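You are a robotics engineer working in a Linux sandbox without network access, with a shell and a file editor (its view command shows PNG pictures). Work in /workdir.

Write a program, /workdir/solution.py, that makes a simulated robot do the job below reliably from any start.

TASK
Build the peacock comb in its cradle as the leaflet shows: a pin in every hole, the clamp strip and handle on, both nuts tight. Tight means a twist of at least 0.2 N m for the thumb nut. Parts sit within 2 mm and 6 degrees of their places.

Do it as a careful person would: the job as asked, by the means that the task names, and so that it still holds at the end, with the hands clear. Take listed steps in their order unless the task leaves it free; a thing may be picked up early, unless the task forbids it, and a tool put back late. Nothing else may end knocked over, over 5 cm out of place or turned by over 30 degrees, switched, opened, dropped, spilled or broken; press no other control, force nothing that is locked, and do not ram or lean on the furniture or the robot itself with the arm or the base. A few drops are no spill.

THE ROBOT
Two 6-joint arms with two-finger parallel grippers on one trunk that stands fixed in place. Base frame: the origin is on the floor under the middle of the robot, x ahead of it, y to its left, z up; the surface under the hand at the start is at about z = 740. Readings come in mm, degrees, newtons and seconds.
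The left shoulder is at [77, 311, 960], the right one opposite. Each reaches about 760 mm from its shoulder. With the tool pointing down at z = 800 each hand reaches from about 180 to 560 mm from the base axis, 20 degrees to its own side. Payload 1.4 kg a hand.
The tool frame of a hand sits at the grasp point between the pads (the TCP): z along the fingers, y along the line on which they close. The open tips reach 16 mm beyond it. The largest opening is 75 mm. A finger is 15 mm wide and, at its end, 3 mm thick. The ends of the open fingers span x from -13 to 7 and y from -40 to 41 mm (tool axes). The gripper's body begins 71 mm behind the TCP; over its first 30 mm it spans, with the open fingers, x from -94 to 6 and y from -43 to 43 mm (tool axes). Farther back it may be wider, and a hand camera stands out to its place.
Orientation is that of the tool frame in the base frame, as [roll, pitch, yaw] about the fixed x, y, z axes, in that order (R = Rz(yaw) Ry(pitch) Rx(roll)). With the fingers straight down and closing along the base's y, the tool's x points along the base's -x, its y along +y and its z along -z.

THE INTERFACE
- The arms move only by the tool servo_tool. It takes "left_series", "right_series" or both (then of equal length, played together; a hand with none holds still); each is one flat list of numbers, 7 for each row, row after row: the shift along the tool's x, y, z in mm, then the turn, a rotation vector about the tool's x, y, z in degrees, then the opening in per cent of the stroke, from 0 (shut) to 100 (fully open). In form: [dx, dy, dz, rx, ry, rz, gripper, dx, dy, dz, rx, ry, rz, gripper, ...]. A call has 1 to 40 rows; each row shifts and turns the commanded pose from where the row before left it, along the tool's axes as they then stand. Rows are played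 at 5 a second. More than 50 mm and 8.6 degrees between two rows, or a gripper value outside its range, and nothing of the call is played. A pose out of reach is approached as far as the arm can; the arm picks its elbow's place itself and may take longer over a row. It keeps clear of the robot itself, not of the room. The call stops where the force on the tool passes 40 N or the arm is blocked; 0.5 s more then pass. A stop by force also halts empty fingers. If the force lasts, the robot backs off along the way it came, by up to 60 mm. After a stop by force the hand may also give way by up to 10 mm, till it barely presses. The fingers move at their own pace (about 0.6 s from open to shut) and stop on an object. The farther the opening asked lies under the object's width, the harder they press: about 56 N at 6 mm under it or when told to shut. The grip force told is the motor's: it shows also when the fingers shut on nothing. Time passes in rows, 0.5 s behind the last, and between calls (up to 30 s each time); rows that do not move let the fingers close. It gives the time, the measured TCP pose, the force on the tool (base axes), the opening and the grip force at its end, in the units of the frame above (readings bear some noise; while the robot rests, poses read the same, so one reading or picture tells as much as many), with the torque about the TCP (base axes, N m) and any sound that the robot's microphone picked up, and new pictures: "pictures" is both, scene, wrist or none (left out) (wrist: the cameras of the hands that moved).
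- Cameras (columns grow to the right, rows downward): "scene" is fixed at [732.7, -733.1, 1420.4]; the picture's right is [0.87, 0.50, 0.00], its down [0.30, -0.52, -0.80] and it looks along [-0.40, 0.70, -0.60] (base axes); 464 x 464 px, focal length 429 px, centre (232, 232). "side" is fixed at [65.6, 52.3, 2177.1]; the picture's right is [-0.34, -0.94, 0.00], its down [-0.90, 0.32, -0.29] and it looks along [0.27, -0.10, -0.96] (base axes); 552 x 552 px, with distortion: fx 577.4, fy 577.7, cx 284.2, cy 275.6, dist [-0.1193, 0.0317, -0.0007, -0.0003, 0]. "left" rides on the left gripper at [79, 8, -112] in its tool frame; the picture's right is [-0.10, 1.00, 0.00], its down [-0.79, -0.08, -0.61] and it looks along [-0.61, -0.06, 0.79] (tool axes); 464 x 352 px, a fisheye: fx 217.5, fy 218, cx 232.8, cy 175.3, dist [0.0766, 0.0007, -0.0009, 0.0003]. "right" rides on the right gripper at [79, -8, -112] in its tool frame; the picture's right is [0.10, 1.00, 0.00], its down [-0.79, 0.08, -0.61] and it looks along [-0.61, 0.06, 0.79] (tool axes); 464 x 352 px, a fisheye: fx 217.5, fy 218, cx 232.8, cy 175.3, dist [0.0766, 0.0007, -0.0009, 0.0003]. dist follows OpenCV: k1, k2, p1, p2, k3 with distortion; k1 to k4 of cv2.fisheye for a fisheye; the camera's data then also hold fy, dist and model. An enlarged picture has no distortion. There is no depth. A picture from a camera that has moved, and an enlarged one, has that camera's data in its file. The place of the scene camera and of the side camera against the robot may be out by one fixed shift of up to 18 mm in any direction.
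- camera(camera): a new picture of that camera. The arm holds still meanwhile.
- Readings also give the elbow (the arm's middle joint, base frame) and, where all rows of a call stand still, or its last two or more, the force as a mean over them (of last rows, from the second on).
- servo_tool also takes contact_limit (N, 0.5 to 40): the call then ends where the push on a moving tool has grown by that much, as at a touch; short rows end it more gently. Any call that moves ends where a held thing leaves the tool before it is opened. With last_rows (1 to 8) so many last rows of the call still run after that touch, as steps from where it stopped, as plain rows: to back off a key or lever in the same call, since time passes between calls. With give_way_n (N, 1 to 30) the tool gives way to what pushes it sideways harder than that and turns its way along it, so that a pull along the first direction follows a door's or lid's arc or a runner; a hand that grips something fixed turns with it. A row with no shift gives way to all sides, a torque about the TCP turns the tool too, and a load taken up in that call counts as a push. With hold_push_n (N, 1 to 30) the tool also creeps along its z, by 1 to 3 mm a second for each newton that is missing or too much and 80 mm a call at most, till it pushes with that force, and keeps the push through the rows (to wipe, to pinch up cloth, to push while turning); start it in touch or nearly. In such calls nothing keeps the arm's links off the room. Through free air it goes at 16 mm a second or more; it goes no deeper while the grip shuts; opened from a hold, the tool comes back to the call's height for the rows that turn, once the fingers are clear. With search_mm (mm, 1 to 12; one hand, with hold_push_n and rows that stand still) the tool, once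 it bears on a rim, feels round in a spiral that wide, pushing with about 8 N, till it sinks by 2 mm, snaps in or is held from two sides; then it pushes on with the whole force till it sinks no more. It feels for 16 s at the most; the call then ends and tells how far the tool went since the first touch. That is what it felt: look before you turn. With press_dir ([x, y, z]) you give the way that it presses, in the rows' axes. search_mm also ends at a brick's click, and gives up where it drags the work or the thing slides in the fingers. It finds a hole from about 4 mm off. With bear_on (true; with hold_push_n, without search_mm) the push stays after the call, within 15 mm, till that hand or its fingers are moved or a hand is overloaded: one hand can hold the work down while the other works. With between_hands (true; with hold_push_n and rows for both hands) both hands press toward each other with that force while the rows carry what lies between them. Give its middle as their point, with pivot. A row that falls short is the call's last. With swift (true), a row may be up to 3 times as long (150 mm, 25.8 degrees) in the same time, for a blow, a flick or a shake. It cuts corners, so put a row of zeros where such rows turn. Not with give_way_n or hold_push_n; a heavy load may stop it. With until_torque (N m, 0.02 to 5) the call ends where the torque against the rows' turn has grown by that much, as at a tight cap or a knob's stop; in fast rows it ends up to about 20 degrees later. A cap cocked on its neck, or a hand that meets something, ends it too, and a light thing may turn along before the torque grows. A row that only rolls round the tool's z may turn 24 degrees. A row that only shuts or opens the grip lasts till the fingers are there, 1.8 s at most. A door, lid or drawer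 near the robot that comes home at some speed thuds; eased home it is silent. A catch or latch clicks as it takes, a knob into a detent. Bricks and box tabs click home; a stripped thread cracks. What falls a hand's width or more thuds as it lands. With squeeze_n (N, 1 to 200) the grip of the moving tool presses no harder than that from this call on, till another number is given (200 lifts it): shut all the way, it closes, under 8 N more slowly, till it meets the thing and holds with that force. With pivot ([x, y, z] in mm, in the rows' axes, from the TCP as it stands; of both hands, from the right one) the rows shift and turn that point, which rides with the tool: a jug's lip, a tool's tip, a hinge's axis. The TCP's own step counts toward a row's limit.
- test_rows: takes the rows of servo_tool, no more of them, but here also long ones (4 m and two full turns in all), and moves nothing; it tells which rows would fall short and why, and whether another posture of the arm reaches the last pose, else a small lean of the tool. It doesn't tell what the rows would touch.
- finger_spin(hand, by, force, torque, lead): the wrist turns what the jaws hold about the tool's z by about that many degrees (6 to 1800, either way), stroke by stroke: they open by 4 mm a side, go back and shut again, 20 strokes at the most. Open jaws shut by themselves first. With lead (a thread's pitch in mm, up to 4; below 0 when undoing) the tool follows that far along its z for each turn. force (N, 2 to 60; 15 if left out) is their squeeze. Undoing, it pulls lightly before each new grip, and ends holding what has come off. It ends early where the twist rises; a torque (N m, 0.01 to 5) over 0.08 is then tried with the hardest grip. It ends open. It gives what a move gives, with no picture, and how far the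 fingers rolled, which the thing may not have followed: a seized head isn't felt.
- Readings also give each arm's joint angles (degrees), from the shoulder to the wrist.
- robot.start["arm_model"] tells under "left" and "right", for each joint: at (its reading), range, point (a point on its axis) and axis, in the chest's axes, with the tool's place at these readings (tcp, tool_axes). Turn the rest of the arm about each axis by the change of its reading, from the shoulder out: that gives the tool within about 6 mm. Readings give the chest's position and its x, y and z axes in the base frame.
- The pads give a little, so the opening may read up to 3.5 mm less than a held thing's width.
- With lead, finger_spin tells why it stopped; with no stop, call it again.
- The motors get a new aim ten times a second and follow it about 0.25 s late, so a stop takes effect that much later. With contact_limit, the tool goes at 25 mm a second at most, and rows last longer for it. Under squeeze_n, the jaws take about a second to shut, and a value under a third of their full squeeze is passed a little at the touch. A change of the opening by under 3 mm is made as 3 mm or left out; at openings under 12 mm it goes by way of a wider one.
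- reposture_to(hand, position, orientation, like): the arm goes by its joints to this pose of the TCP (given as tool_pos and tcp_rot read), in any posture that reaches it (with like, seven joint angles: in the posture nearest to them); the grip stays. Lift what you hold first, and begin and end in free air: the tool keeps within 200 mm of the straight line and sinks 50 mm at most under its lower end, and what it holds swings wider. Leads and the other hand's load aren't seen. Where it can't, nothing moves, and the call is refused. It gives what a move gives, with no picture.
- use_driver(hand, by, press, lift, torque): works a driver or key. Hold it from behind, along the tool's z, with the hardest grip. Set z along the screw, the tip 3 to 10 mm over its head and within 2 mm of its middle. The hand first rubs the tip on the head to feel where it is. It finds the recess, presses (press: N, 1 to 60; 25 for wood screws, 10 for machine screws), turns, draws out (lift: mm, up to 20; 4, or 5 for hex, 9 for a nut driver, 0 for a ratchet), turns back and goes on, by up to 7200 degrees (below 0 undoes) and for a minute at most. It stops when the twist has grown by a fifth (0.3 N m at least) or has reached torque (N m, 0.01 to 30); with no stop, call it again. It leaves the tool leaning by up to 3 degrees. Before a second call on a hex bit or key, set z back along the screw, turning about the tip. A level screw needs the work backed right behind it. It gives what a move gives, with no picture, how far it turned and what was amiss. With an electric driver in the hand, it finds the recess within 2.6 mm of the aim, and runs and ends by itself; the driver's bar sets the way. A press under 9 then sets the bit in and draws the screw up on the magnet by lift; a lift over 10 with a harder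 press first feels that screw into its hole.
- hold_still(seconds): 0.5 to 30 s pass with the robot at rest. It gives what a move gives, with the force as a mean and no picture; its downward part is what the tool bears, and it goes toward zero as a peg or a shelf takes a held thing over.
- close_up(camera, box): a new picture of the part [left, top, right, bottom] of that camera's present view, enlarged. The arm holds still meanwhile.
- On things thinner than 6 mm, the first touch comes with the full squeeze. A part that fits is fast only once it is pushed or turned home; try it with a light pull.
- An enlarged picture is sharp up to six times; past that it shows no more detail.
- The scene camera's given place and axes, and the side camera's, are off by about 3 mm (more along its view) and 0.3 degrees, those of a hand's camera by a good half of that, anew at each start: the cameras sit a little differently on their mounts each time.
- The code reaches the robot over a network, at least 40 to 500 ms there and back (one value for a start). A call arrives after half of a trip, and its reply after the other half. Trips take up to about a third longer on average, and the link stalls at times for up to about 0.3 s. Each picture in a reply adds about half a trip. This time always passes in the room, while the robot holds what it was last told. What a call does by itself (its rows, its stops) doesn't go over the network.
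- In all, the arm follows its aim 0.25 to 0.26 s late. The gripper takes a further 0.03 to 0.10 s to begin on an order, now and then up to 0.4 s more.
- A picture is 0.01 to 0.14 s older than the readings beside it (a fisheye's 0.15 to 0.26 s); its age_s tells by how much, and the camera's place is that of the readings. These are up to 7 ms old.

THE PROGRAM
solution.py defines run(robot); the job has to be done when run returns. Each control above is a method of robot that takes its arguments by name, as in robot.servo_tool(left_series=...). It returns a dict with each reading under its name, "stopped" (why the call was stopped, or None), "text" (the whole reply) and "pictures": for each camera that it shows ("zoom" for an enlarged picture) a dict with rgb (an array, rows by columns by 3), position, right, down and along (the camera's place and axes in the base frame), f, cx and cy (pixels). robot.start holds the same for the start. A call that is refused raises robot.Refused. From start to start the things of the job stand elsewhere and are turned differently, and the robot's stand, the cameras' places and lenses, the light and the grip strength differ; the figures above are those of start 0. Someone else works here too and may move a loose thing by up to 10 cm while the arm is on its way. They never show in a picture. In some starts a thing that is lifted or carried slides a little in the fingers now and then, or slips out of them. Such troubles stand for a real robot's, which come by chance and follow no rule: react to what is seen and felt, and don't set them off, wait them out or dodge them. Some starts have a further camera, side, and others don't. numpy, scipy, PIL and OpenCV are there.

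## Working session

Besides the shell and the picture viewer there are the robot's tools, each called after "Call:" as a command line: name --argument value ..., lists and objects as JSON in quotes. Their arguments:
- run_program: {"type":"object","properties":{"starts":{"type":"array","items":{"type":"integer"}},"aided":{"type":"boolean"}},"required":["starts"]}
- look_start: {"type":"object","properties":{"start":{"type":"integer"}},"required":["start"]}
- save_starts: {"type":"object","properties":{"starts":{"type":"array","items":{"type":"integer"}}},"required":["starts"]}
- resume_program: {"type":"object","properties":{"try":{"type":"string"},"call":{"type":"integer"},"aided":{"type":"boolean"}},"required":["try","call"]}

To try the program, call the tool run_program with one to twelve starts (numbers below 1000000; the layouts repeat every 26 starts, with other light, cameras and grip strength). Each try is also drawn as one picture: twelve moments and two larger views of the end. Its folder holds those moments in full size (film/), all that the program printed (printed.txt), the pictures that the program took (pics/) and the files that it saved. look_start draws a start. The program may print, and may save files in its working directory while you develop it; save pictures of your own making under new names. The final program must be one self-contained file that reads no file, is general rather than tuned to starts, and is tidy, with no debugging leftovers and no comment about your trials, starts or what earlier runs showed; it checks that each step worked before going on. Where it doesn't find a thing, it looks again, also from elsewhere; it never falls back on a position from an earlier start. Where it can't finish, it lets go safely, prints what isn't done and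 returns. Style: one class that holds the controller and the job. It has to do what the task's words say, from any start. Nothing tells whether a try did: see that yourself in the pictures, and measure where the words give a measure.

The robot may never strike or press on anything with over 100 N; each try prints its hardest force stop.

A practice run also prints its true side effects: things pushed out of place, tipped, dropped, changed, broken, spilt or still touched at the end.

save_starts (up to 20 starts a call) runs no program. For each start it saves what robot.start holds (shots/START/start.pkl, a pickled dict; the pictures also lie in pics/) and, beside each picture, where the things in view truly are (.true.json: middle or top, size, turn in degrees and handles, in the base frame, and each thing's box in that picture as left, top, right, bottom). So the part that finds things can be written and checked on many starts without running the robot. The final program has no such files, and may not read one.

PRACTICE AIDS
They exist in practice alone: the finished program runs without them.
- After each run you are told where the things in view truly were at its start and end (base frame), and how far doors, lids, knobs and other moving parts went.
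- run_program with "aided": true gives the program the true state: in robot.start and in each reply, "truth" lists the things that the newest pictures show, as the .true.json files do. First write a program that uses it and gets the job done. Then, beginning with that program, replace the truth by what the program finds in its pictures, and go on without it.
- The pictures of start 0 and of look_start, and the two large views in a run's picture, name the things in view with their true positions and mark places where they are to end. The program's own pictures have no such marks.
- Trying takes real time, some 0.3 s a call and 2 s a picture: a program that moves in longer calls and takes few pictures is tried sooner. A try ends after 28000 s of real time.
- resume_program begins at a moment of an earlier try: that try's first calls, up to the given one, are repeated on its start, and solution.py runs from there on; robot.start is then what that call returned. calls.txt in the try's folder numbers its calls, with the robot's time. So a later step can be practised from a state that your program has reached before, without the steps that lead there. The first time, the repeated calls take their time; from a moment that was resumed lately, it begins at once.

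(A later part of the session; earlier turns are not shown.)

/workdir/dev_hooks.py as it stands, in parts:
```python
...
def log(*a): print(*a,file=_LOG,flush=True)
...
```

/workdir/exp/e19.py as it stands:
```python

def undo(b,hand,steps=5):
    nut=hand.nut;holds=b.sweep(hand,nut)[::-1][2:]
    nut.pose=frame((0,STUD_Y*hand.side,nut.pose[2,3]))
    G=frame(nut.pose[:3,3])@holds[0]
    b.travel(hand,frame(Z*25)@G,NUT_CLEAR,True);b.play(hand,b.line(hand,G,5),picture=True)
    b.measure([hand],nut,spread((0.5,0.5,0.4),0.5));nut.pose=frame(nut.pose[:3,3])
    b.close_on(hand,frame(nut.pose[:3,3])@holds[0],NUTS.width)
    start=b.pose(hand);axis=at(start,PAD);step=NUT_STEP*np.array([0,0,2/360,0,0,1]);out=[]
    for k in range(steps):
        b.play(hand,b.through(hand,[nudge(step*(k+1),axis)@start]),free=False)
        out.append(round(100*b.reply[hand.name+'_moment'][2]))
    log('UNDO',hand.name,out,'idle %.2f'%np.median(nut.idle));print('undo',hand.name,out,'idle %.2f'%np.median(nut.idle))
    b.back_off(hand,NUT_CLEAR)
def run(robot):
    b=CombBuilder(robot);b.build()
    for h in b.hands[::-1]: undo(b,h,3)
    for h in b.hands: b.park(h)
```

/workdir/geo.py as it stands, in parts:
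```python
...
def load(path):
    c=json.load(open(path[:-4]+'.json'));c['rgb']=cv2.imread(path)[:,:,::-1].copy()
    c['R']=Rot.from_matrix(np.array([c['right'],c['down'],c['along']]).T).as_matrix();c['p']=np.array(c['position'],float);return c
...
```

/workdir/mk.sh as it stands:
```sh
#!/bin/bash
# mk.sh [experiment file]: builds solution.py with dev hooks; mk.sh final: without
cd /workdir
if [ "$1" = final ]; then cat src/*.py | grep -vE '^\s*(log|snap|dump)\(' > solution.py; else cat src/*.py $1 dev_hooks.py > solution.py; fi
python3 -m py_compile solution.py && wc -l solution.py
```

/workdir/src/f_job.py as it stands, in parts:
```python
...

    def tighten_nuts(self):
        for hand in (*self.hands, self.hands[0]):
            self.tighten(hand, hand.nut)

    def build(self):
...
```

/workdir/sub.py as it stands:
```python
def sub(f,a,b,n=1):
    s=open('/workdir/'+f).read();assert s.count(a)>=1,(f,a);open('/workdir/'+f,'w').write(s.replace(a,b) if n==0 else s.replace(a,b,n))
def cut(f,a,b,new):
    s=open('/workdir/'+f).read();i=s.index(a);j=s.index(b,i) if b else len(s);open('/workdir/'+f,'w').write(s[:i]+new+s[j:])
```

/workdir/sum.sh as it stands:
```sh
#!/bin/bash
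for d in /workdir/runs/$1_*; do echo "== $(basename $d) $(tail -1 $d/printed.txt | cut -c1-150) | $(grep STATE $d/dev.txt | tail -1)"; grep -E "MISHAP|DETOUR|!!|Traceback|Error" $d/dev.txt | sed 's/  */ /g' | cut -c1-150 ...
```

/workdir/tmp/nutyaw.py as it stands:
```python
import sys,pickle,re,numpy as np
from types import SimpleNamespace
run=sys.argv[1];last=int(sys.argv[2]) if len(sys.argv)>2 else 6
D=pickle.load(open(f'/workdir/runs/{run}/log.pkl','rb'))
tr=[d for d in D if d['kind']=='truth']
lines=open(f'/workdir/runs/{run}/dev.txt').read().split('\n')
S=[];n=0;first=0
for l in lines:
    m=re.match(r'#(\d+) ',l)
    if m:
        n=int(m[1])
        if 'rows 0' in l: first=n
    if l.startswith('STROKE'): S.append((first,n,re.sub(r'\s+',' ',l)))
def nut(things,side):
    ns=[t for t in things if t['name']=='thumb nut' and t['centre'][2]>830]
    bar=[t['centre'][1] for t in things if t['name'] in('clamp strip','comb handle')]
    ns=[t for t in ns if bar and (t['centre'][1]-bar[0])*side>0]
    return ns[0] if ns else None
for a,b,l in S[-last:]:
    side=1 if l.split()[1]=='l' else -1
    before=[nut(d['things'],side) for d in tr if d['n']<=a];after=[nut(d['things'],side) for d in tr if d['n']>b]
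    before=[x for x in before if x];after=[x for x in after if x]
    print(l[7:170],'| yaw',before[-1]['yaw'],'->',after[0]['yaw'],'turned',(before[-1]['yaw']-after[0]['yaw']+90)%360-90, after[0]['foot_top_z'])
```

```bash
cd /workdir; ./sum.sh 042 4 | grep -v "^== " | cut -c1-90; for d in runs/042_*; do r=$(basename $d); echo "== $r $(grep UNDO $d/dev.txt | cut -c6- | tr '\n' ' ')"; python3 tmp/nutyaw.py $r 4 2>/dev/null | python3 -c "
import sys,re
for l in sys.stdin:
    m=re.match(r'(\w) (\d+) \[(.*?)\].*turned (\S+)',l)
    if not m: continue
    f=[float(x) for x in m[3].split()]
    if max(f)>0.17: print('  ',m[1],m[2],'true',int(float(m[4])),':',' '.join('%d'%round(100*x) for x in f))
"; done
```

```text
PLAN thumb nut DETOUR left 2.2316323653374956 [ 0.19 -0.2 -0.96] [ 0. 0.53 -0.85] [-105. 1
PLAN thumb nut DETOUR right 1.4839149516804784 [ 0.19 0. -0.98] [-0. -0.45 -0.89] [-105. -
 !! call 748 servo_tool None ["right hand out of reach, approached as far as the arm can: 
PLAN thumb nut DETOUR left 0.7200381901246987 [ 0.2 -0.11 -0.97] [ 0.14 0. -0.99] [-55. 28
 !! call 700 servo_tool None ["right hand out of reach, approached as far as the arm can: 
 !! call 785 servo_tool None ["left hand out of reach, approached as far as the arm can: r
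PLAN thumb nut DETOUR left 0.7287175661572547 [ 0.23 -0.12 -0.97] [ 0.14 0. -0.99] [-55. 2
== 042_start104 right [-14, -31, -24] idle 0.07 left [-22, -18, -52] idle 0.06 
   l 13 true 1 : 19 38
   r 134 true 120 : 8 10 8 11 14 15 19 19 25 28 16 18 20 17 21 21 25
   r 28 true 8 : 6 14 22 43
   l 14 true 0 : 22 39
== 042_start108 right [-28, -28, -26] idle 0.04 left [-35, -53, -38] idle 0.05 
   l 21 true 17 : 23 32 40
   r 94 true 75 : 10 13 15 20 21 22 27 26 19 24 31 33
   l 21 true 0 : 14 13 36
== 042_start109 right [-32, -38, -35] idle 0.06 left [-6, -36, -28] idle 0.05 
   l 94 true 87 : 4 4 3 5 7 6 10 13 17 22 25 28
   r 29 true 14 : 3 18 32 44
   l 13 true 6 : 24 35
== 042_start113 right [-22, -31, -39] idle 0.06 left [-45, -44, -38] idle 0.05 
   l 85 true 74 : 3 6 12 15 16 22 21 26 30 32 43
   r 13 true 14 : 26 37
   l 13 true 8 : 31 47
== 042_start114 right [-5, -30, -37] idle 0.05 left [-18, -14, -37] idle 0.05 
   l 101 true 97 : 1 2 2 7 8 10 4 9 17 24 26 32 35
   r 13 true 4 : 19 34
   l 21 true 5 : 7 26 37
== 042_start115 right [-17, -15, -21] idle 0.06 left [-63, -55, -44] idle 0.05 
   l 29 true 2 : 30 30 22 41
   r 61 true 51 : 8 11 14 12 18 20 19 40
   l 28 true 1 : 28 29 23 42
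== 042_start117 right [-34, -29, -31] idle 0.05 left [-29, -32, -59] idle 0.04 
   l 13 true 5 : 28 46
   r 78 true 62 : 11 14 18 21 24 21 25 28 32 34
   l 13 true 0 : 15 40
== 042_start55 right [-25, -20, -29] idle 0.06 left [-31, -48, -40] idle 0.07 
   l 53 true 34 : 12 18 25 27 22 32 40
   r 37 true 32 : 11 24 30 31 33
   l 29 true 2 : 17 19 22 41
== 042_start81 right [-7, -17, -17] idle 0.06 left [-44, -21, -10] idle 0.05 
   l 13 true 1 : 21 34
   r 77 true 51 : 8 10 14 13 17 17 24 20 25 40
   l 13 true 0 : 25 36
== 042_start84 right [-28, -30, -38] idle 0.06 left [-40, -37, -31] idle 0.05 
   l 46 true 41 : 8 13 17 22 27 35
   r 37 true 28 : 9 18 30 30 37
   l 21 true 5 : 17 19 38
```

```bash
cd /workdir; python3 - <<'E'
exec(open('sub.py').read())
sub('src/f_job.py','''    def tighten_nuts(self):
        for hand in (*self.hands, self.hands[0]):
''','''    def tighten_nuts(self):
        """Goes over both nuts in turn, three times, since a nut may catch for a moment before it is tight."""
        for hand in self.hands * 3:
''')
sub('exp/e19.py','undo(b,h,3)','undo(b,h,5)')
E
grep -hoE "gap 2[345]\.[0-9] [0-9]+\.[0-9]" runs/0[234]*_start*/dev.txt | awk '$3>20{h[int($3/2)*2]++} END{for(k in h) print k,h[k]}' | sort -n | tr '\n' ';'; ./mk.sh exp/e19.py
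```

```text
48 255;50 687;52 2935;54 2719;56 2081;58 4077;60 1077;1649 solution.py
```

Call:
run_program --starts '[81,115,104,55,130,132,136,137,142,144]' --aided true

```text
start 81: the program ran to its end; ended at 1704 s after 786 calls; force stops 0; side effects: none; picture: runs/043_start81/film.png
truly, at the start (base frame, mm): comb pin middle [531.0, 230.0, 788.0], turned -90.0 degrees; comb pin middle [531.0, 272.0, 788.0], turned -90.0 degrees; comb pin middle [531.0, 314.0, 788.0], turned -90.0 degrees; comb pin middle [531.0, 356.0, 788.0], turned -90.0 degrees; comb pin middle [531.0, -170.0, 788.0], turned -90.0 degrees; comb pin middle [531.0, -212.0, 788.0], turned -90.0 degrees; comb pin middle [531.0, -254.0, 788.0], turned -90.0 degrees; comb pin middle [531.0, -296.0, 788.0], turned -90.0 degrees; clamp strip middle [406.0, 230.0, 765.0], turned -90.0 degrees; comb handle middle [436.0, -325.0, 770.0], turned -90.0 degrees; thumb nut middle [337.0, -124.0, 760.0], turned -175.0 degrees; thumb nut middle [348.0, 260.0, 760.0], turned -52.0 degrees; comb bar middle [511.0, 30.0, 821.0], turned -90.0 degrees; kit board middle [481.0, 30.0, 773.0], turned -90.0 degrees
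truly, at the end (base frame, mm): comb pin middle [499.0, 107.0, 790.0], turned -104.0 degrees; comb pin middle [500.0, 63.0, 790.0], turned -119.0 degrees; comb pin middle [522.0, 41.0, 790.0], turned -119.0 degrees; comb pin middle [522.0, 85.0, 790.0], turned -119.0 degrees; comb pin middle [500.0, 19.0, 790.0], turned -74.0 degrees; comb pin middle [500.0, -25.0, 790.0], turned -74.0 degrees; comb pin middle [522.0, -3.0, 790.0], turned -60.0 degrees; clamp strip middle [511.0, 31.0, 825.0], turned -90.0 degrees; comb handle middle [511.0, 31.0, 851.0], turned 90.0 degrees; thumb nut middle [512.0, -78.0, 839.0], turned 120.0 degrees; thumb nut middle [511.0, 138.0, 839.0], turned -125.0 degrees
The comb is built and both nuts are tight.
undo right [-14, -15, -31, -33, -29] idle 0.06
undo left [-42, -21, -13, -49, -43] idle 0.05

start 115: the program ran to its end; ended at 1558 s after 784 calls; force stops 0; side effects: none; picture: runs/043_start115/film.png
truly, at the start (base frame, mm): comb pin middle [531.0, 230.0, 788.0], turned -90.0 degrees; comb pin middle [531.0, 272.0, 788.0], turned -90.0 degrees; comb pin middle [531.0, 314.0, 788.0], turned -90.0 degrees; comb pin middle [531.0, 356.0, 788.0], turned -90.0 degrees; comb pin middle [531.0, -170.0, 788.0], turned -90.0 degrees; comb pin middle [531.0, -212.0, 788.0], turned -90.0 degrees; comb pin middle [531.0, -254.0, 788.0], turned -90.0 degrees; comb pin middle [531.0, -296.0, 788.0], turned -90.0 degrees; clamp strip middle [406.0, 230.0, 765.0], turned -90.0 degrees; comb handle middle [348.0, -253.0, 775.0], turned -74.0 degrees; thumb nut middle [455.0, -208.0, 760.0], turned -143.0 degrees; thumb nut middle [468.0, 231.0, 760.0], turned -166.0 degrees; comb bar middle [511.0,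 30.0, 821.0], turned -90.0 degrees; kit board middle [481.0, 30.0, 773.0], turned -90.0 degrees
truly, at the end (base frame, mm): comb pin middle [499.0, 107.0, 790.0], turned -105.0 degrees; comb pin middle [500.0, 63.0, 790.0], turned -120.0 degrees; comb pin middle [521.0, 41.0, 790.0], turned -120.0 degrees; comb pin middle [521.0, 85.0, 790.0], turned -120.0 degrees; comb pin middle [500.0, 19.0, 790.0], turned -74.0 degrees; comb pin middle [500.0, -25.0, 790.0], turned -74.0 degrees; comb pin middle [522.0, -3.0, 790.0], turned -60.0 degrees; clamp strip middle [510.0, 31.0, 825.0], turned -90.0 degrees; comb handle middle [511.0, 30.0, 851.0], turned 90.0 degrees; thumb nut middle [511.0, -78.0, 839.0], turned -89.0 degrees; thumb nut middle [510.0, 138.0, 839.0], turned 94.0 degrees
The comb is built and both nuts are tight.
undo right [-21, -16, -21, -22, -14] idle 0.07
undo left [-54, -37, -22, -59, -59] idle 0.06

start 104: the program ran to its end; ended at 1569 s after 739 calls; force stops 0; side effects: none; picture: runs/043_start104/film.png
truly, at the start (base frame, mm): comb pin middle [531.0, 180.0, 788.0], turned -90.0 degrees; comb pin middle [531.0, 222.0, 788.0], turned -90.0 degrees; comb pin middle [531.0, 264.0, 788.0], turned -90.0 degrees; comb pin middle [531.0, 306.0, 788.0], turned -90.0 degrees; comb pin middle [531.0, -220.0, 788.0], turned -90.0 degrees; comb pin middle [531.0, -262.0, 788.0], turned -90.0 degrees; comb pin middle [531.0, -304.0, 788.0], turned -90.0 degrees; comb pin middle [531.0, -346.0, 788.0], turned -90.0 degrees; clamp strip middle [406.0, 180.0, 765.0], turned -90.0 degrees; comb handle middle [406.0, -220.0, 775.0], turned -90.0 degrees; thumb nut middle [428.0, -66.0, 760.0], turned 125.0 degrees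; thumb nut middle [456.0, -192.0, 760.0], turned -65.0 degrees; comb bar middle [511.0, -20.0, 821.0], turned -90.0 degrees; kit board middle [481.0, -20.0, 773.0], turned -90.0 degrees
truly, at the end (base frame, mm): comb pin middle [500.0, 57.0, 790.0], turned -104.0 degrees; comb pin middle [500.0, 13.0, 790.0], turned -104.0 degrees; comb pin middle [522.0, -9.0, 790.0], turned -119.0 degrees; comb pin middle [521.0, 35.0, 790.0], turned -119.0 degrees; comb pin middle [500.0, -31.0, 790.0], turned -74.0 degrees; comb pin middle [500.0, -75.0, 790.0], turned -60.0 degrees; comb pin middle [522.0, -97.0, 790.0], turned -74.0 degrees; comb pin middle [522.0, -53.0, 790.0], turned -60.0 degrees; clamp strip middle [511.0, -20.0, 825.0], turned -90.0 degrees; comb handle middle [511.0, -20.0, 851.0], turned -89.0 degrees; thumb nut middle [510.0, 88.0, 839.0], turned 157.0 degrees; thumb nut middle [512.0, -128.0, 839.0], turned -158.0 degrees
The comb is built and both nuts are tight.
undo right [-32, -16, -27, -43, -40] idle 0.06
undo left [-27, -45, -37, -33, -24] idle 0.06

start 55: the program ran to its end; ended at 1773 s after 753 calls; force stops 0; side effects: none; picture: runs/043_start55/film.png
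truly, at the start (base frame, mm): comb pin middle [531.0, 230.0, 788.0], turned -90.0 degrees; comb pin middle [531.0, 272.0, 788.0], turned -90.0 degrees; comb pin middle [531.0, 314.0, 788.0], turned -90.0 degrees; comb pin middle [531.0, 356.0, 788.0], turned -90.0 degrees; comb pin middle [531.0, -170.0, 788.0], turned -90.0 degrees; comb pin middle [531.0, -212.0, 788.0], turned -90.0 degrees; comb pin middle [531.0, -254.0, 788.0], turned -90.0 degrees; comb pin middle [531.0, -296.0, 788.0], turned -90.0 degrees; clamp strip middle [406.0, 230.0, 765.0], turned -90.0 degrees; comb handle middle [436.0, -325.0, 770.0], turned -90.0 degrees; thumb nut middle [337.0, -124.0, 760.0], turned -175.0 degrees; thumb nut middle [348.0, 260.0, 760.0], turned -52.0 degrees
truly, at the end (base frame, mm): comb pin middle [499.0, 107.0, 790.0], turned -103.0 degrees; comb pin middle [500.0, 63.0, 790.0], turned -120.0 degrees; comb pin middle [522.0, 41.0, 790.0], turned -120.0 degrees; comb pin middle [522.0, 85.0, 790.0], turned -119.0 degrees; comb pin middle [500.0, 19.0, 790.0], turned -74.0 degrees; comb pin middle [501.0, -25.0, 790.0], turned -75.0 degrees; comb pin middle [523.0, -46.0, 790.0], turned -74.0 degrees; comb pin middle [522.0, -3.0, 790.0], turned -60.0 degrees; clamp strip middle [511.0, 30.0, 825.0], turned -90.0 degrees; comb handle middle [511.0, 31.0, 851.0], turned 90.0 degrees; thumb nut middle [512.0, -78.0, 839.0], turned 121.0 degrees; thumb nut middle [510.0, 138.0, 839.0], turned -85.0 degrees
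The comb is built and both nuts are tight.
undo right [-36, -35, -36, -32, -26] idle 0.05
undo left [-49, -50, -39, -38, -25] idle 0.05

start 130: the program ran to its end; ended at 1556 s after 771 calls; force stops 0; side effects: none; picture: runs/043_start130/film.png
truly, at the start (base frame, mm): comb pin middle [531.0, 180.0, 788.0], turned -90.0 degrees; comb pin middle [531.0, 222.0, 788.0], turned -90.0 degrees; comb pin middle [531.0, 264.0, 788.0], turned -90.0 degrees; comb pin middle [531.0, 306.0, 788.0], turned -90.0 degrees; comb pin middle [531.0, -220.0, 788.0], turned -90.0 degrees; comb pin middle [531.0, -262.0, 788.0], turned -90.0 degrees; comb pin middle [531.0, -304.0, 788.0], turned -90.0 degrees; comb pin middle [531.0, -346.0, 788.0], turned -90.0 degrees; clamp strip middle [406.0, 180.0, 765.0], turned -90.0 degrees; comb handle middle [406.0, -220.0, 775.0], turned -90.0 degrees; thumb nut middle [428.0, -66.0, 760.0], turned 125.0 degrees; thumb nut middle [456.0, -192.0, 760.0], turned -65.0 degrees; comb bar middle [511.0, -20.0, 821.0], turned -90.0 degrees; kit board middle [481.0, -20.0, 773.0], turned -90.0 degrees
truly, at the end (base frame, mm): comb pin middle [500.0, 57.0, 790.0], turned -105.0 degrees; comb pin middle [500.0, 14.0, 790.0], turned -105.0 degrees; comb pin middle [521.0, -8.0, 790.0], turned -120.0 degrees; comb pin middle [521.0, 35.0, 790.0], turned -119.0 degrees; comb pin middle [500.0, -31.0, 790.0], turned -75.0 degrees; comb pin middle [500.0, -74.0, 790.0], turned -60.0 degrees; comb pin middle [522.0, -96.0, 790.0], turned -75.0 degrees; comb pin middle [522.0, -53.0, 790.0], turned -60.0 degrees; clamp strip middle [511.0, -20.0, 825.0], turned -90.0 degrees; comb handle middle [511.0,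 -19.0, 851.0], turned -90.0 degrees; thumb nut middle [511.0, 88.0, 839.0], turned 84.0 degrees; thumb nut middle [511.0, -128.0, 839.0], turned -32.0 degrees
The comb is built and both nuts are tight.
undo right [-16, -18, -23, -17, -16] idle 0.07
undo left [-31, -20, -40, -53, -17] idle 0.06

start 132: the program ran to its end; ended at 1661 s after 778 calls; force stops 0; side effects: none; picture: runs/043_start132/film.png
truly, at the start (base frame, mm): comb pin middle [531.0, 230.0, 788.0], turned -90.0 degrees; comb pin middle [531.0, 272.0, 788.0], turned -90.0 degrees; comb pin middle [531.0, 314.0, 788.0], turned -90.0 degrees; comb pin middle [531.0, 356.0, 788.0], turned -90.0 degrees; comb pin middle [531.0, -170.0, 788.0], turned -90.0 degrees; comb pin middle [531.0, -212.0, 788.0], turned -90.0 degrees; comb pin middle [531.0, -254.0, 788.0], turned -90.0 degrees; comb pin middle [531.0, -296.0, 788.0], turned -90.0 degrees; clamp strip middle [406.0, 230.0, 765.0], turned -90.0 degrees; comb handle middle [436.0, -205.0, 775.0], turned 78.0 degrees; thumb nut middle [462.0, -25.0, 760.0], turned 166.0 degrees; thumb nut middle [360.0, -117.0, 760.0], turned -99.0 degrees; comb bar middle [511.0, 30.0, 821.0], turned -90.0 degrees; kit board middle [481.0, 30.0, 773.0], turned -90.0 degrees
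truly, at the end (base frame, mm): comb pin middle [500.0, 107.0, 790.0], turned -105.0 degrees; comb pin middle [500.0, 63.0, 790.0], turned -119.0 degrees; comb pin middle [522.0, 41.0, 790.0], turned -119.0 degrees; comb pin middle [522.0, 86.0, 790.0], turned -134.0 degrees; comb pin middle [500.0, 19.0, 790.0], turned -74.0 degrees; comb pin middle [501.0, -25.0, 790.0], turned -75.0 degrees; comb pin middle [522.0, -46.0, 790.0], turned -75.0 degrees; comb pin middle [522.0, -3.0, 790.0], turned -59.0 degrees; clamp strip middle [511.0, 30.0, 825.0], turned -89.0 degrees; comb handle middle [511.0, 31.0, 851.0], turned 90.0 degrees; thumb nut middle [510.0, 138.0, 839.0], turned 161.0 degrees; thumb nut middle [512.0, -78.0, 839.0], turned -152.0 degrees
The comb is built and both nuts are tight.
undo right [-37, -36, -35, -30, -34] idle 0.05
undo left [-32, -34, -26, -21, -19] idle 0.06

start 136: the program ran to its end; ended at 1660 s after 845 calls; force stops 0; side effects: none; picture: runs/043_start136/film.png
truly, at the start (base frame, mm): comb pin middle [531.0, 230.0, 788.0], turned -90.0 degrees; comb pin middle [531.0, 272.0, 788.0], turned -90.0 degrees; comb pin middle [531.0, 314.0, 788.0], turned -90.0 degrees; comb pin middle [531.0, 356.0, 788.0], turned -90.0 degrees; comb pin middle [531.0, -170.0, 788.0], turned -90.0 degrees; comb pin middle [531.0, -212.0, 788.0], turned -90.0 degrees; comb pin middle [531.0, -254.0, 788.0], turned -90.0 degrees; comb pin middle [531.0, -296.0, 788.0], turned -90.0 degrees; clamp strip middle [406.0, 230.0, 765.0], turned -90.0 degrees; comb handle middle [353.0, -162.0, 775.0], turned 70.0 degrees; thumb nut middle [487.0, 231.0, 760.0], turned 30.0 degrees; thumb nut middle [336.0, 57.0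, 760.0], turned 5.0 degrees
truly, at the end (base frame, mm): comb pin middle [499.0, 107.0, 790.0], turned -104.0 degrees; comb pin middle [499.0, 63.0, 790.0], turned -120.0 degrees; comb pin middle [522.0, 41.0, 790.0], turned -119.0 degrees; comb pin middle [522.0, 86.0, 790.0], turned -119.0 degrees; comb pin middle [500.0, 20.0, 790.0], turned -74.0 degrees; comb pin middle [500.0, -25.0, 790.0], turned -74.0 degrees; comb pin middle [522.0, -46.0, 790.0], turned -75.0 degrees; comb pin middle [522.0, -2.0, 790.0], turned -60.0 degrees; clamp strip middle [511.0, 31.0, 825.0], turned -90.0 degrees; comb handle middle [512.0, 31.0, 851.0], turned 90.0 degrees; thumb nut middle [512.0, -78.0, 839.0], turned -25.0 degrees; thumb nut middle [510.0, 138.0, 839.0], turned -44.0 degrees
The comb is built and both nuts are tight.
undo right [-33, -30, -27, -21, -20] idle 0.05
undo left [-28, -59, -45, -13, -32] idle 0.05

start 137: the program ran to its end; ended at 1706 s after 769 calls; force stops 0; side effects: none; picture: runs/043_start137/film.png
truly, at the start (base frame, mm): comb pin middle [531.0, 230.0, 788.0], turned -90.0 degrees; comb pin middle [531.0, 272.0, 788.0], turned -90.0 degrees; comb pin middle [531.0, 314.0, 788.0], turned -90.0 degrees; comb pin middle [531.0, 356.0, 788.0], turned -90.0 degrees; comb pin middle [531.0, -170.0, 788.0], turned -90.0 degrees; comb pin middle [531.0, -212.0, 788.0], turned -90.0 degrees; comb pin middle [531.0, -254.0, 788.0], turned -90.0 degrees; comb pin middle [531.0, -296.0, 788.0], turned -90.0 degrees; clamp strip middle [406.0, 230.0, 765.0], turned -90.0 degrees; comb handle middle [457.0, -199.0, 775.0], turned -88.0 degrees; thumb nut middle [361.0, -206.0, 760.0], turned 55.0 degrees;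 thumb nut middle [406.0, 42.0, 760.0], turned -56.0 degrees
truly, at the end (base frame, mm): comb pin middle [499.0, 106.0, 790.0], turned -105.0 degrees; comb pin middle [499.0, 63.0, 790.0], turned -119.0 degrees; comb pin middle [522.0, 40.0, 790.0], turned -119.0 degrees; comb pin middle [521.0, 85.0, 790.0], turned -134.0 degrees; comb pin middle [500.0, 19.0, 790.0], turned -60.0 degrees; comb pin middle [500.0, -25.0, 790.0], turned -74.0 degrees; comb pin middle [522.0, -47.0, 790.0], turned -90.0 degrees; comb pin middle [522.0, -3.0, 790.0], turned -60.0 degrees; clamp strip middle [511.0, 30.0, 825.0], turned -89.0 degrees; comb handle middle [511.0, 30.0, 851.0], turned -89.0 degrees; thumb nut middle [512.0, -78.0, 839.0], turned 0.0 degrees; thumb nut middle [510.0, 138.0, 839.0], turned -54.0 degrees
The comb is built and both nuts are tight.
undo right [-45, -36, -33, -28, -23] idle 0.05
undo left [-33, -51, -39, -25, -22] idle 0.06

start 142: the program ran to its end; ended at 1603 s after 829 calls; force stops 0; side effects: none; picture: runs/043_start142/film.png
truly, at the start (base frame, mm): comb pin middle [531.0, 130.0, 788.0], turned -90.0 degrees; comb pin middle [531.0, 172.0, 788.0], turned -90.0 degrees; comb pin middle [531.0, 214.0, 788.0], turned -90.0 degrees; comb pin middle [531.0, 256.0, 788.0], turned -90.0 degrees; comb pin middle [531.0, -270.0, 788.0], turned -90.0 degrees; comb pin middle [531.0, -312.0, 788.0], turned -90.0 degrees; comb pin middle [531.0, -354.0, 788.0], turned -90.0 degrees; comb pin middle [531.0, -396.0, 788.0], turned -90.0 degrees; clamp strip middle [406.0, 130.0, 765.0], turned -90.0 degrees; comb handle middle [357.0, -167.0, 775.0], turned -77.0 degrees; thumb nut middle [449.0, -214.0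, 760.0], turned 48.0 degrees; thumb nut middle [318.0, 78.0, 749.0], turned 31.0 degrees
truly, at the end (base frame, mm): comb pin middle [500.0, 7.0, 790.0], turned -105.0 degrees; comb pin middle [500.0, -37.0, 790.0], turned -105.0 degrees; comb pin middle [522.0, -59.0, 790.0], turned -120.0 degrees; comb pin middle [521.0, -15.0, 790.0], turned -119.0 degrees; comb pin middle [500.0, -81.0, 790.0], turned -59.0 degrees; comb pin middle [500.0, -125.0, 790.0], turned -75.0 degrees; comb pin middle [522.0, -147.0, 790.0], turned -60.0 degrees; comb pin middle [522.0, -103.0, 790.0], turned -60.0 degrees; clamp strip middle [511.0, -70.0, 825.0], turned -90.0 degrees; comb handle middle [511.0, -70.0, 851.0], turned -90.0 degrees; thumb nut middle [512.0, -178.0, 839.0], turned -19.0 degrees; thumb nut middle [510.0, 38.0, 839.0], turned 11.0 degrees
The comb is built and both nuts are tight.
undo right [-37, -37, -37, -29, -18] idle 0.06
undo left [-50, -43, -38, -25, -20] idle 0.07

start 144: the program ran to its end; ended at 1947 s after 766 calls; force stops 0; side effects: none; picture: runs/043_start144/film.png
truly, at the start (base frame, mm): comb pin middle [531.0, 130.0, 788.0], turned -90.0 degrees; comb pin middle [531.0, 172.0, 788.0], turned -90.0 degrees; comb pin middle [531.0, 214.0, 788.0], turned -90.0 degrees; comb pin middle [531.0, 256.0, 788.0], turned -90.0 degrees; comb pin middle [531.0, -270.0, 788.0], turned -90.0 degrees; comb pin middle [531.0, -312.0, 788.0], turned -90.0 degrees; comb pin middle [531.0, -354.0, 788.0], turned -90.0 degrees; comb pin middle [531.0, -396.0, 788.0], turned -90.0 degrees; clamp strip middle [406.0, 130.0, 765.0], turned -90.0 degrees; comb handle middle [359.0, -327.0, 775.0], turned -90.0 degrees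; thumb nut middle [352.0, 25.0, 760.0], turned -148.0 degrees; thumb nut middle [407.0, -238.0, 760.0], turned -42.0 degrees
truly, at the end (base frame, mm): comb pin middle [499.0, 7.0, 790.0], turned -103.0 degrees; comb pin middle [500.0, -37.0, 790.0], turned -105.0 degrees; comb pin middle [522.0, -59.0, 790.0], turned -119.0 degrees; comb pin middle [522.0, -15.0, 790.0], turned -105.0 degrees; comb pin middle [500.0, -81.0, 790.0], turned -60.0 degrees; comb pin middle [500.0, -125.0, 790.0], turned -60.0 degrees; comb pin middle [522.0, -147.0, 790.0], turned -74.0 degrees; comb pin middle [522.0, -102.0, 790.0], turned -45.0 degrees; clamp strip middle [511.0, -69.0, 825.0], turned -90.0 degrees; comb handle middle [511.0, -69.0, 851.0], turned 90.0 degrees; thumb nut middle [510.0, 39.0, 839.0], turned 149.0 degrees; thumb nut middle [511.0, -177.0, 839.0], turned -40.0 degrees
The comb is built and both nuts are tight.
undo right [-20, -23, -23, -18, -16] idle 0.07
undo left [-38, -14, -31, -52, -40] idle 0.06
```

```bash
cd /workdir; cat > tmp/tight.py <<'E'
import sys,pickle,re,numpy as np
def nut(things,side):
    ns=[t for t in things if t['name']=='thumb nut' and t['centre'][2]>830]
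    bar=[t['centre'][1] for t in things if t['name'] in('clamp strip','comb handle')]
    ns=[t for t in ns if bar and (t['centre'][1]-bar[0])*side>0]
    return ns[0] if ns else None
for run in sys.argv[2:]:
    D=pickle.load(open(f'/workdir/runs/{run}/log.pkl','rb'));tr=[d for d in D if d['kind']=='truth']
    S=[];raw=[];print('==',run)
    for l in open(f'/workdir/runs/{run}/dev.txt'):
        m=re.match(r'#(\d+) (\w) t\d+ rows (\d+) at \[(.*?)\] err \[(.*?)\].* F \[(.*?)\] \[(.*?)\] gap (\S+) (\S+)',l)
        if m and float(m[9])>20 and 22<float(m[8])<27:
            if m[3]=='0': raw=[];a=int(m[1]);z=float(m[4].split()[2])
            else: raw.append(round(100*float(m[7].split(',')[2])));b=int(m[1])
        if l.startswith(('STROKE','UNDO')): S.append((l[0],l.split()[1][0],a,b,z,raw))
    for k,h,a,b,z,raw in S[-int(sys.argv[1]):]:
        side=1 if h=='l' else -1
        before=[x for x in (nut(d['things'],side) for d in tr if d['n']<=a) if x];after=[x for x in (nut(d['things'],side) for d in tr if d['n']>b) if x]
        print('  ',k,h,'z%.1f'%z,'true %d'%((before[-1]['yaw']-after[0]['yaw']+180)%360-180) if after else '?',':',*raw)
E
python3 tmp/tight.py 10 043_start115 043_start130 043_start144 043_start137; ./sum.sh 043 4 | grep -E "MISHAP|!!" | cut -c1-100
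```

```text
== 043_start115
   S r z855.3 true 127 : 8 10 13 11 9 10 11 18 11 15 14 14 10 16 16 15
   S r z854.1 true 71 : 13 14 14 14 18 15 18 18 21
   S l z854.4 true 1 : 63
   S r z851.9 true 56 : 19 25 19 22 27 27 28 59
   S l z854.4 true 0 : 60
   S r z853.4 true 0 : 51 30 33 60
   S l z853.7 true 0 : 65
   S r z852.2 true 0 : 50 25 38 68
   U r z853.4 true -39 : -21 -16 -21 -22 -14
   U l z853.1 true -3 : -54 -37 -22 -59 -59
== 043_start130
   S r z855.1 true 123 : 6 5 8 7 6 7 13 10 7 10 10 9 12 8 14 10
   S r z854.7 true 62 : 12 15 11 17 16 13 20 19
   S l z853.0 true 1 : 52 47
   S r z854.3 true 61 : 17 16 18 19 21 13 28 31 22 55
   S l z854.6 true 0 : 50 47
   S r z854.0 true 0 : 21 38 64
   S l z853.3 true 1 : 44 53
   S r z853.5 true 0 : 24 38 61
   U r z854.2 true -32 : -16 -18 -23 -17 -16
   U l z854.2 true -2 : -31 -20 -40 -53 -17
== 043_start144
   S r z856.2 true 136 : 8 8 3 10 8 7 6 9 7 7 11 13 10 12 11 13 9
   S r z855.8 true 125 : 9 11 14 10 9 13 12 9 17 17 13 19 13 16 19 21
   S l z853.8 true 3 : 33 46 31 19 39 55
   S r z853.8 true 54 : 20 24 16 20 27 25 32 33 54
   S l z852.9 true 0 : 38 49
   S r z853.2 true 0 : 60
   S l z853.2 true 1 : 31 50
   S r z853.0 true 0 : 58
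   U r z854.0 true -39 : -20 -23 -23 -18 -16
   U l z854.5 true -2 : -38 -14 -31 -52 -40
== 043_start137
   S r z854.8 true 126 : 4 5 5 6 6 4 9 8 7 8 7 9 6 6 11 11
   S r z853.8 true 38 : 13 10 14 14 20
   S l z855.1 true 32 : 21 27 34 40 39 23 46
   S r z855.0 true 37 : 27 29 29 35 44
   S l z854.5 true 2 : 41 21 28 63
   S r z851.5 true 14 : 43 46
   S l z854.8 true 1 : 46 25 33 52
   S r z852.3 true 10 : 24 44 54
   U r z853.3 true -34 : -45 -36 -33 -28 -23
   U l z852.3 true -30 : -33 -51 -39 -25 -22
 !! call 697 servo_tool None ["right hand out of reach, approached as far as the arm can: row 1 (row
MISHAP the thumb nut is not where it was
 !! call 251 servo_tool stopped in row 7 (left hand): the held thing left the tool; the commanded po
MISHAP the clamp strip slipped out of the fingers
 !! call 774 servo_tool None ["right hand out of reach, approached as far as the arm can: row 1 (row
 !! call 670 servo_tool None ["left hand out of reach, approached as far as the arm can: row 1 (row 
 !! call 713 servo_tool None ["right hand out of reach, approached as far as the arm can: row 1 (row
 !! call 733 servo_tool None ["right hand out of reach, approached as far as the arm can: row 1 (row
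```

```bash
cd /workdir; cat > tmp/total.py <<'E'
import sys,pickle,re,numpy as np
def nut(things,side):
    ns=[t for t in things if t['name']=='thumb nut' and t['centre'][2]>830]
    bar=[t['centre'][1] for t in things if t['name'] in('clamp strip','comb handle')]
    ns=[t for t in ns if bar and (t['centre'][1]-bar[0])*side>0]
    return ns[0] if ns else None
for run in sys.argv[1:]:
    D=pickle.load(open(f'/workdir/runs/{run}/log.pkl','rb'));tr=[d for d in D if d['kind']=='truth']
    S=[];raw=[];U={}
    for l in open(f'/workdir/runs/{run}/dev.txt'):
        m=re.match(r'#(\d+) (\w) t\d+ rows (\d+) at \[(.*?)\] err \[(.*?)\].* F \[(.*?)\] \[(.*?)\] gap (\S+) (\S+)',l)
        if m and float(m[9])>20 and 22<float(m[8])<27:
            if m[3]=='0': raw=[];a=int(m[1])
            else: raw.append(round(100*float(m[7].split(',')[2])));b=int(m[1])
        if l.startswith('STROKE'): S.append((l.split()[1][0],a,b,raw,float(l.split()[2])))
        if l.startswith('UNDO'): U[l.split()[1][0]]=min(raw)
    tot=dict(l=0,r=0);hist=dict(l=[],r=[]);steps=dict(l=[],r=[]);last={};phase=[]
    for h,a,b,raw,by in S:
        side=1 if h=='l' else -1
        before=[x for x in (nut(d['things'],side) for d in tr if d['n']<=a) if x];after=[x for x in (nut(d['things'],side) for d in tr if d['n']>b) if x]
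        y0=last.get(h,before[-1]['yaw']);last[h]=after[0]['yaw']
        tot[h]+=(y0-after[0]['yaw']+120)%360-120
        hist[h].append((tot[h],after[0]['foot_top_z'][0],after[0]['centre'][2],after[0]['foot_top_z'][1]))
        if phase and phase[-1][0]==h: phase[-1]=(h,tot[h])
        else: phase.append((h,tot[h]))
    # thread height at zero turn, from the rounded heights
    z0={}
    for h in 'lr':
        H=np.array(hist[h]);H=H[H[:,0]<H[-1,0]-300]
        z0[h]=np.mean(np.r_[H[:,1],H[:,2]-7.5,H[:,3]-15]+np.tile(H[:,0],3)/360)
    print(run[1:3]+run[9:].rjust(4),'z0 %.2f %.2f'%(z0['l'],z0['r']),' '.join('%s%d'%(h,t) for h,t in phase[:4]),'| end turn',int(tot['l']),int(tot['r']),'z %.2f %.2f'%(z0['l']-tot['l']/360,z0['r']-tot['r']/360),'undo',U.get('l'),U.get('r'))
E
python3 tmp/total.py $(ls -d runs/043_* runs/042_* runs/038_start8[14] runs/037_start55 | xargs -n1 basename)
```

```text
37  55 z0 837.83 837.65 l2171 r2208 l2205 r2245 | end turn 2330 2245 z 831.36 831.41 undo None None
38  81 z0 837.81 837.65 l2174 r2215 l2199 r2336 | end turn 2200 2336 z 831.70 831.16 undo None None
38  84 z0 837.89 837.66 l2250 r2132 l2333 r2144 | end turn 2444 2144 z 831.10 831.70 undo None None
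42 104 z0 837.89 837.70 l2295 r2032 l2282 r2160 | end turn 2282 2160 z 831.55 831.70 undo -52 -31
42 108 z0 837.90 837.67 l2208 r2156 l2225 r2231 | end turn 2225 2231 z 831.72 831.47 undo -53 -28
42 109 z0 837.87 837.68 l2040 r2240 l2127 r2253 | end turn 2133 2253 z 831.95 831.43 undo -36 -38
42 113 z0 837.80 837.64 l2098 r2226 l2172 r2240 | end turn 2180 2240 z 831.75 831.42 undo -45 -39
42 114 z0 837.80 837.65 l2033 r2243 l2130 r2247 | end turn 2135 2247 z 831.87 831.41 undo -37 -37
42 115 z0 837.90 837.65 l2229 r2146 l2230 r2197 | end turn 2231 2197 z 831.70 831.55 undo -63 -21
42 117 z0 837.89 837.64 l2217 r2178 l2222 r2240 | end turn 2222 2240 z 831.72 831.41 undo -59 -34
42  55 z0 837.83 837.65 l2173 r2214 l2207 r2246 | end turn 2209 2246 z 831.69 831.41 undo -48 -29
42  81 z0 837.82 837.66 l2251 r2109 l2250 r2160 | end turn 2250 2160 z 831.57 831.66 undo -44 -17
42  84 z0 837.88 837.64 l2154 r2230 l2196 r2257 | end turn 2201 2257 z 831.76 831.37 undo -40 -38
43 104 z0 837.86 837.68 l2133 r2230 l2193 r2255 | end turn 2201 2266 z 831.75 831.39 undo -45 -43
43 115 z0 837.90 837.65 l2269 r2104 l2263 r2160 | end turn 2263 2160 z 831.61 831.65 undo -59 -22
43 130 z0 837.89 837.66 l2250 r2099 l2247 r2160 | end turn 2248 2160 z 831.65 831.66 undo -53 -23
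43 132 z0 837.80 837.64 l2081 r2234 l2169 r2240 | end turn 2175 2248 z 831.76 831.40 undo -34 -37
43 136 z0 837.90 837.67 l2226 r2148 l2227 r2239 | end turn 2228 2239 z 831.71 831.45 undo -59 -33
43 137 z0 837.88 837.64 l2172 r2204 l2204 r2241 | end turn 2207 2265 z 831.75 831.35 undo -51 -45
43 142 z0 837.90 837.67 l2123 r2210 l2205 r2241 | end turn 2212 2261 z 831.76 831.39 undo -50 -37
43 144 z0 837.91 837.68 l2224 r2158 l2226 r2211 | end turn 2227 2211 z 831.72 831.54 undo -52 -23
43  55 z0 837.83 837.65 l2203 r2189 l2211 r2241 | end turn 2213 2259 z 831.68 831.37 undo -50 -36
43  81 z0 837.87 837.65 l2220 r2174 l2221 r2243 | end turn 2222 2246 z 831.70 831.41 undo -49 -33
```

```bash
cd /workdir; for d in runs/043_* runs/042_* ; do r=$(basename $d); t=$(python3 tmp/total.py $r | awk '{print $6}'); awk -v r=${r##*start} -v t=$t '/^STROKE r/{exit} /^STROKE l/{s+=$3;n++; if(n==1)z1=$NF} /^SWEEP left/{on=1} on&&/measure thumb/{l=$0; sub(/^[^[]*\[/,"",l); split(l,a," "); gsub(/\]/,"",a[3]); e=a[3]-(838-s/360); m+=e;k++; if(e>hi||k==1)hi=e; if(e<lo||k==1)lo=e} END{printf "%s true %s hand %d strokes %d | vision-reckoned mean %.2f range %.2f %.2f\n",r,t,s,n,m/k,lo,hi}' $d/dev.txt; done
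```

```text
104 true l2133 hand 2144 strokes 17 | vision-reckoned mean -2.87 range -79.04 29.07
115 true l2269 hand 2271 strokes 18 | vision-reckoned mean -2.58 range -78.23 29.59
130 true l2250 hand 2255 strokes 18 | vision-reckoned mean -2.52 range -78.68 30.65
132 true l2081 hand 2083 strokes 16 | vision-reckoned mean -6.12 range -79.26 30.14
136 true l2226 hand 2231 strokes 18 | vision-reckoned mean -2.57 range -78.16 30.00
137 true l2172 hand 2176 strokes 17 | vision-reckoned mean -2.79 range -78.86 30.93
142 true l2123 hand 2127 strokes 19 | vision-reckoned mean -2.86 range -79.23 29.14
144 true l2224 hand 2224 strokes 20 | vision-reckoned mean -2.38 range -79.07 30.96
55 true l2203 hand 2206 strokes 17 | vision-reckoned mean -2.76 range -78.75 29.87
81 true l2220 hand 2224 strokes 17 | vision-reckoned mean -2.81 range -78.63 30.25
104 true l2295 hand 2302 strokes 18 | vision-reckoned mean -1.65 range -78.53 29.70
108 true l2208 hand 2208 strokes 18 | vision-reckoned mean -2.63 range -78.70 30.20
109 true l2040 hand 2043 strokes 22 | vision-reckoned mean -2.86 range -79.27 26.83
113 true l2098 hand 2101 strokes 16 | vision-reckoned mean -2.63 range -78.89 28.56
114 true l2033 hand 2037 strokes 15 | vision-reckoned mean -3.62 range -79.14 29.60
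115 true l2229 hand 2229 strokes 18 | vision-reckoned mean -2.50 range -78.85 29.36
117 true l2217 hand 2223 strokes 18 | vision-reckoned mean -2.55 range -78.80 30.29
55 true l2173 hand 2175 strokes 16 | vision-reckoned mean -2.85 range -78.85 30.47
81 true l2251 hand 2256 strokes 17 | vision-reckoned mean -1.79 range -78.57 30.33
84 true l2154 hand 2159 strokes 17 | vision-reckoned mean -2.80 range -78.46 30.63
```

```bash
cd /workdir; grep -n "def \|NUT_SEAT\|THREAD_TOP" src/f_job.py | head -120; cat mk.sh
```

```text
4:    def room(self, hand, T, gap, *left_out):
10:    def apart(self, hand, q, other_q):
14:    def strain(self, hand, T):
23:    def way_off(self, hand, thing, P, hold):
36:    def easiest(self, hand, thing, choices, hold, most):
53:    def plan(self, thing, pose, grips, goals, most=30.0):
65:    def plan_direct(self, thing, pose, goal):
68:    def free_places(self, thing, goal, lays, onward=True):
82:    def plan_detour(self, thing, goal, most):
91:    def route(self, hand, goal, gap=None):
111:    def travel(self, hand, goal, gap=None, picture=False):
126:    def park(self, hand):
129:    def calibrate(self, hand):
146:    def stand_by(self, hand, point):
159:    def close_views(self, hands, points):
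165:    def measure(self, hands, thing, cov, pivot=None):
181:    def confirm(self, hands, thing, cov):
186:    def examine(self, thing, guesses):
203:    def survey(self, wanted, goal, first):
228:    def watch_load(self, hand):
238:    def hover(self, hand, entry, height):
245:    def sink(self, hand, depth):
250:    def rise(self, hand, height, picture=False):
253:    def close_on(self, hand, G, width):
264:    def take(self, thing, way):
286:    def line_up(self, hand, entry):
302:    def offset(self, thing, goal):
308:    def sits(self, thing, goal):
313:    def start_in(self, hand, entry, goal):
325:    def insert(self, hand, goal):
342:    def back_off(self, hand, gap):
347:    def let_go(self, hand):
351:    def lay_down(self, hand, place):
363:    def recover(self, goal):
380:    def mount(self, thing, goal):
415:    def sweep(self, hand, nut):
432:    def through(self, hand, poses):
438:    def stroke(self, hand, nut, holds, most, twist):
443:        start, running = self.pose(hand), nut.pose[2, 3] > NUT_SEAT + 1.2
464:    def screw(self, hand, nut, height, twist):
481:    def tighten(self, hand, nut):
482:        if not self.screw(hand, nut, NUT_SEAT - 3, TIGHT):
484:        if nut.pose[2, 3] > NUT_SEAT + 2:
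489:    def nearest(self, kind, goal):
493:    def get_ready(self):
502:    def put_pins(self):
507:    def put_strip(self):
510:    def put_handle(self):
513:    def put_nuts(self):
515:        for hand, height in zip(self.hands, (NUT_SEAT + 0.6, NUT_SEAT - 2)):
516:            goal = frame((0, STUD_Y * hand.side, THREAD_TOP))
521:    def tighten_nuts(self):
526:    def build(self):
544:def run(robot):
#!/bin/bash
# mk.sh [experiment file]: builds solution.py with dev hooks; mk.sh final: without
cd /workdir
if [ "$1" = final ]; then cat src/*.py | grep -vE '^\s*(log|snap|dump)\(' > solution.py; else cat src/*.py $1 dev_hooks.py > solution.py; fi
python3 -m py_compile solution.py && wc -l solution.py
```

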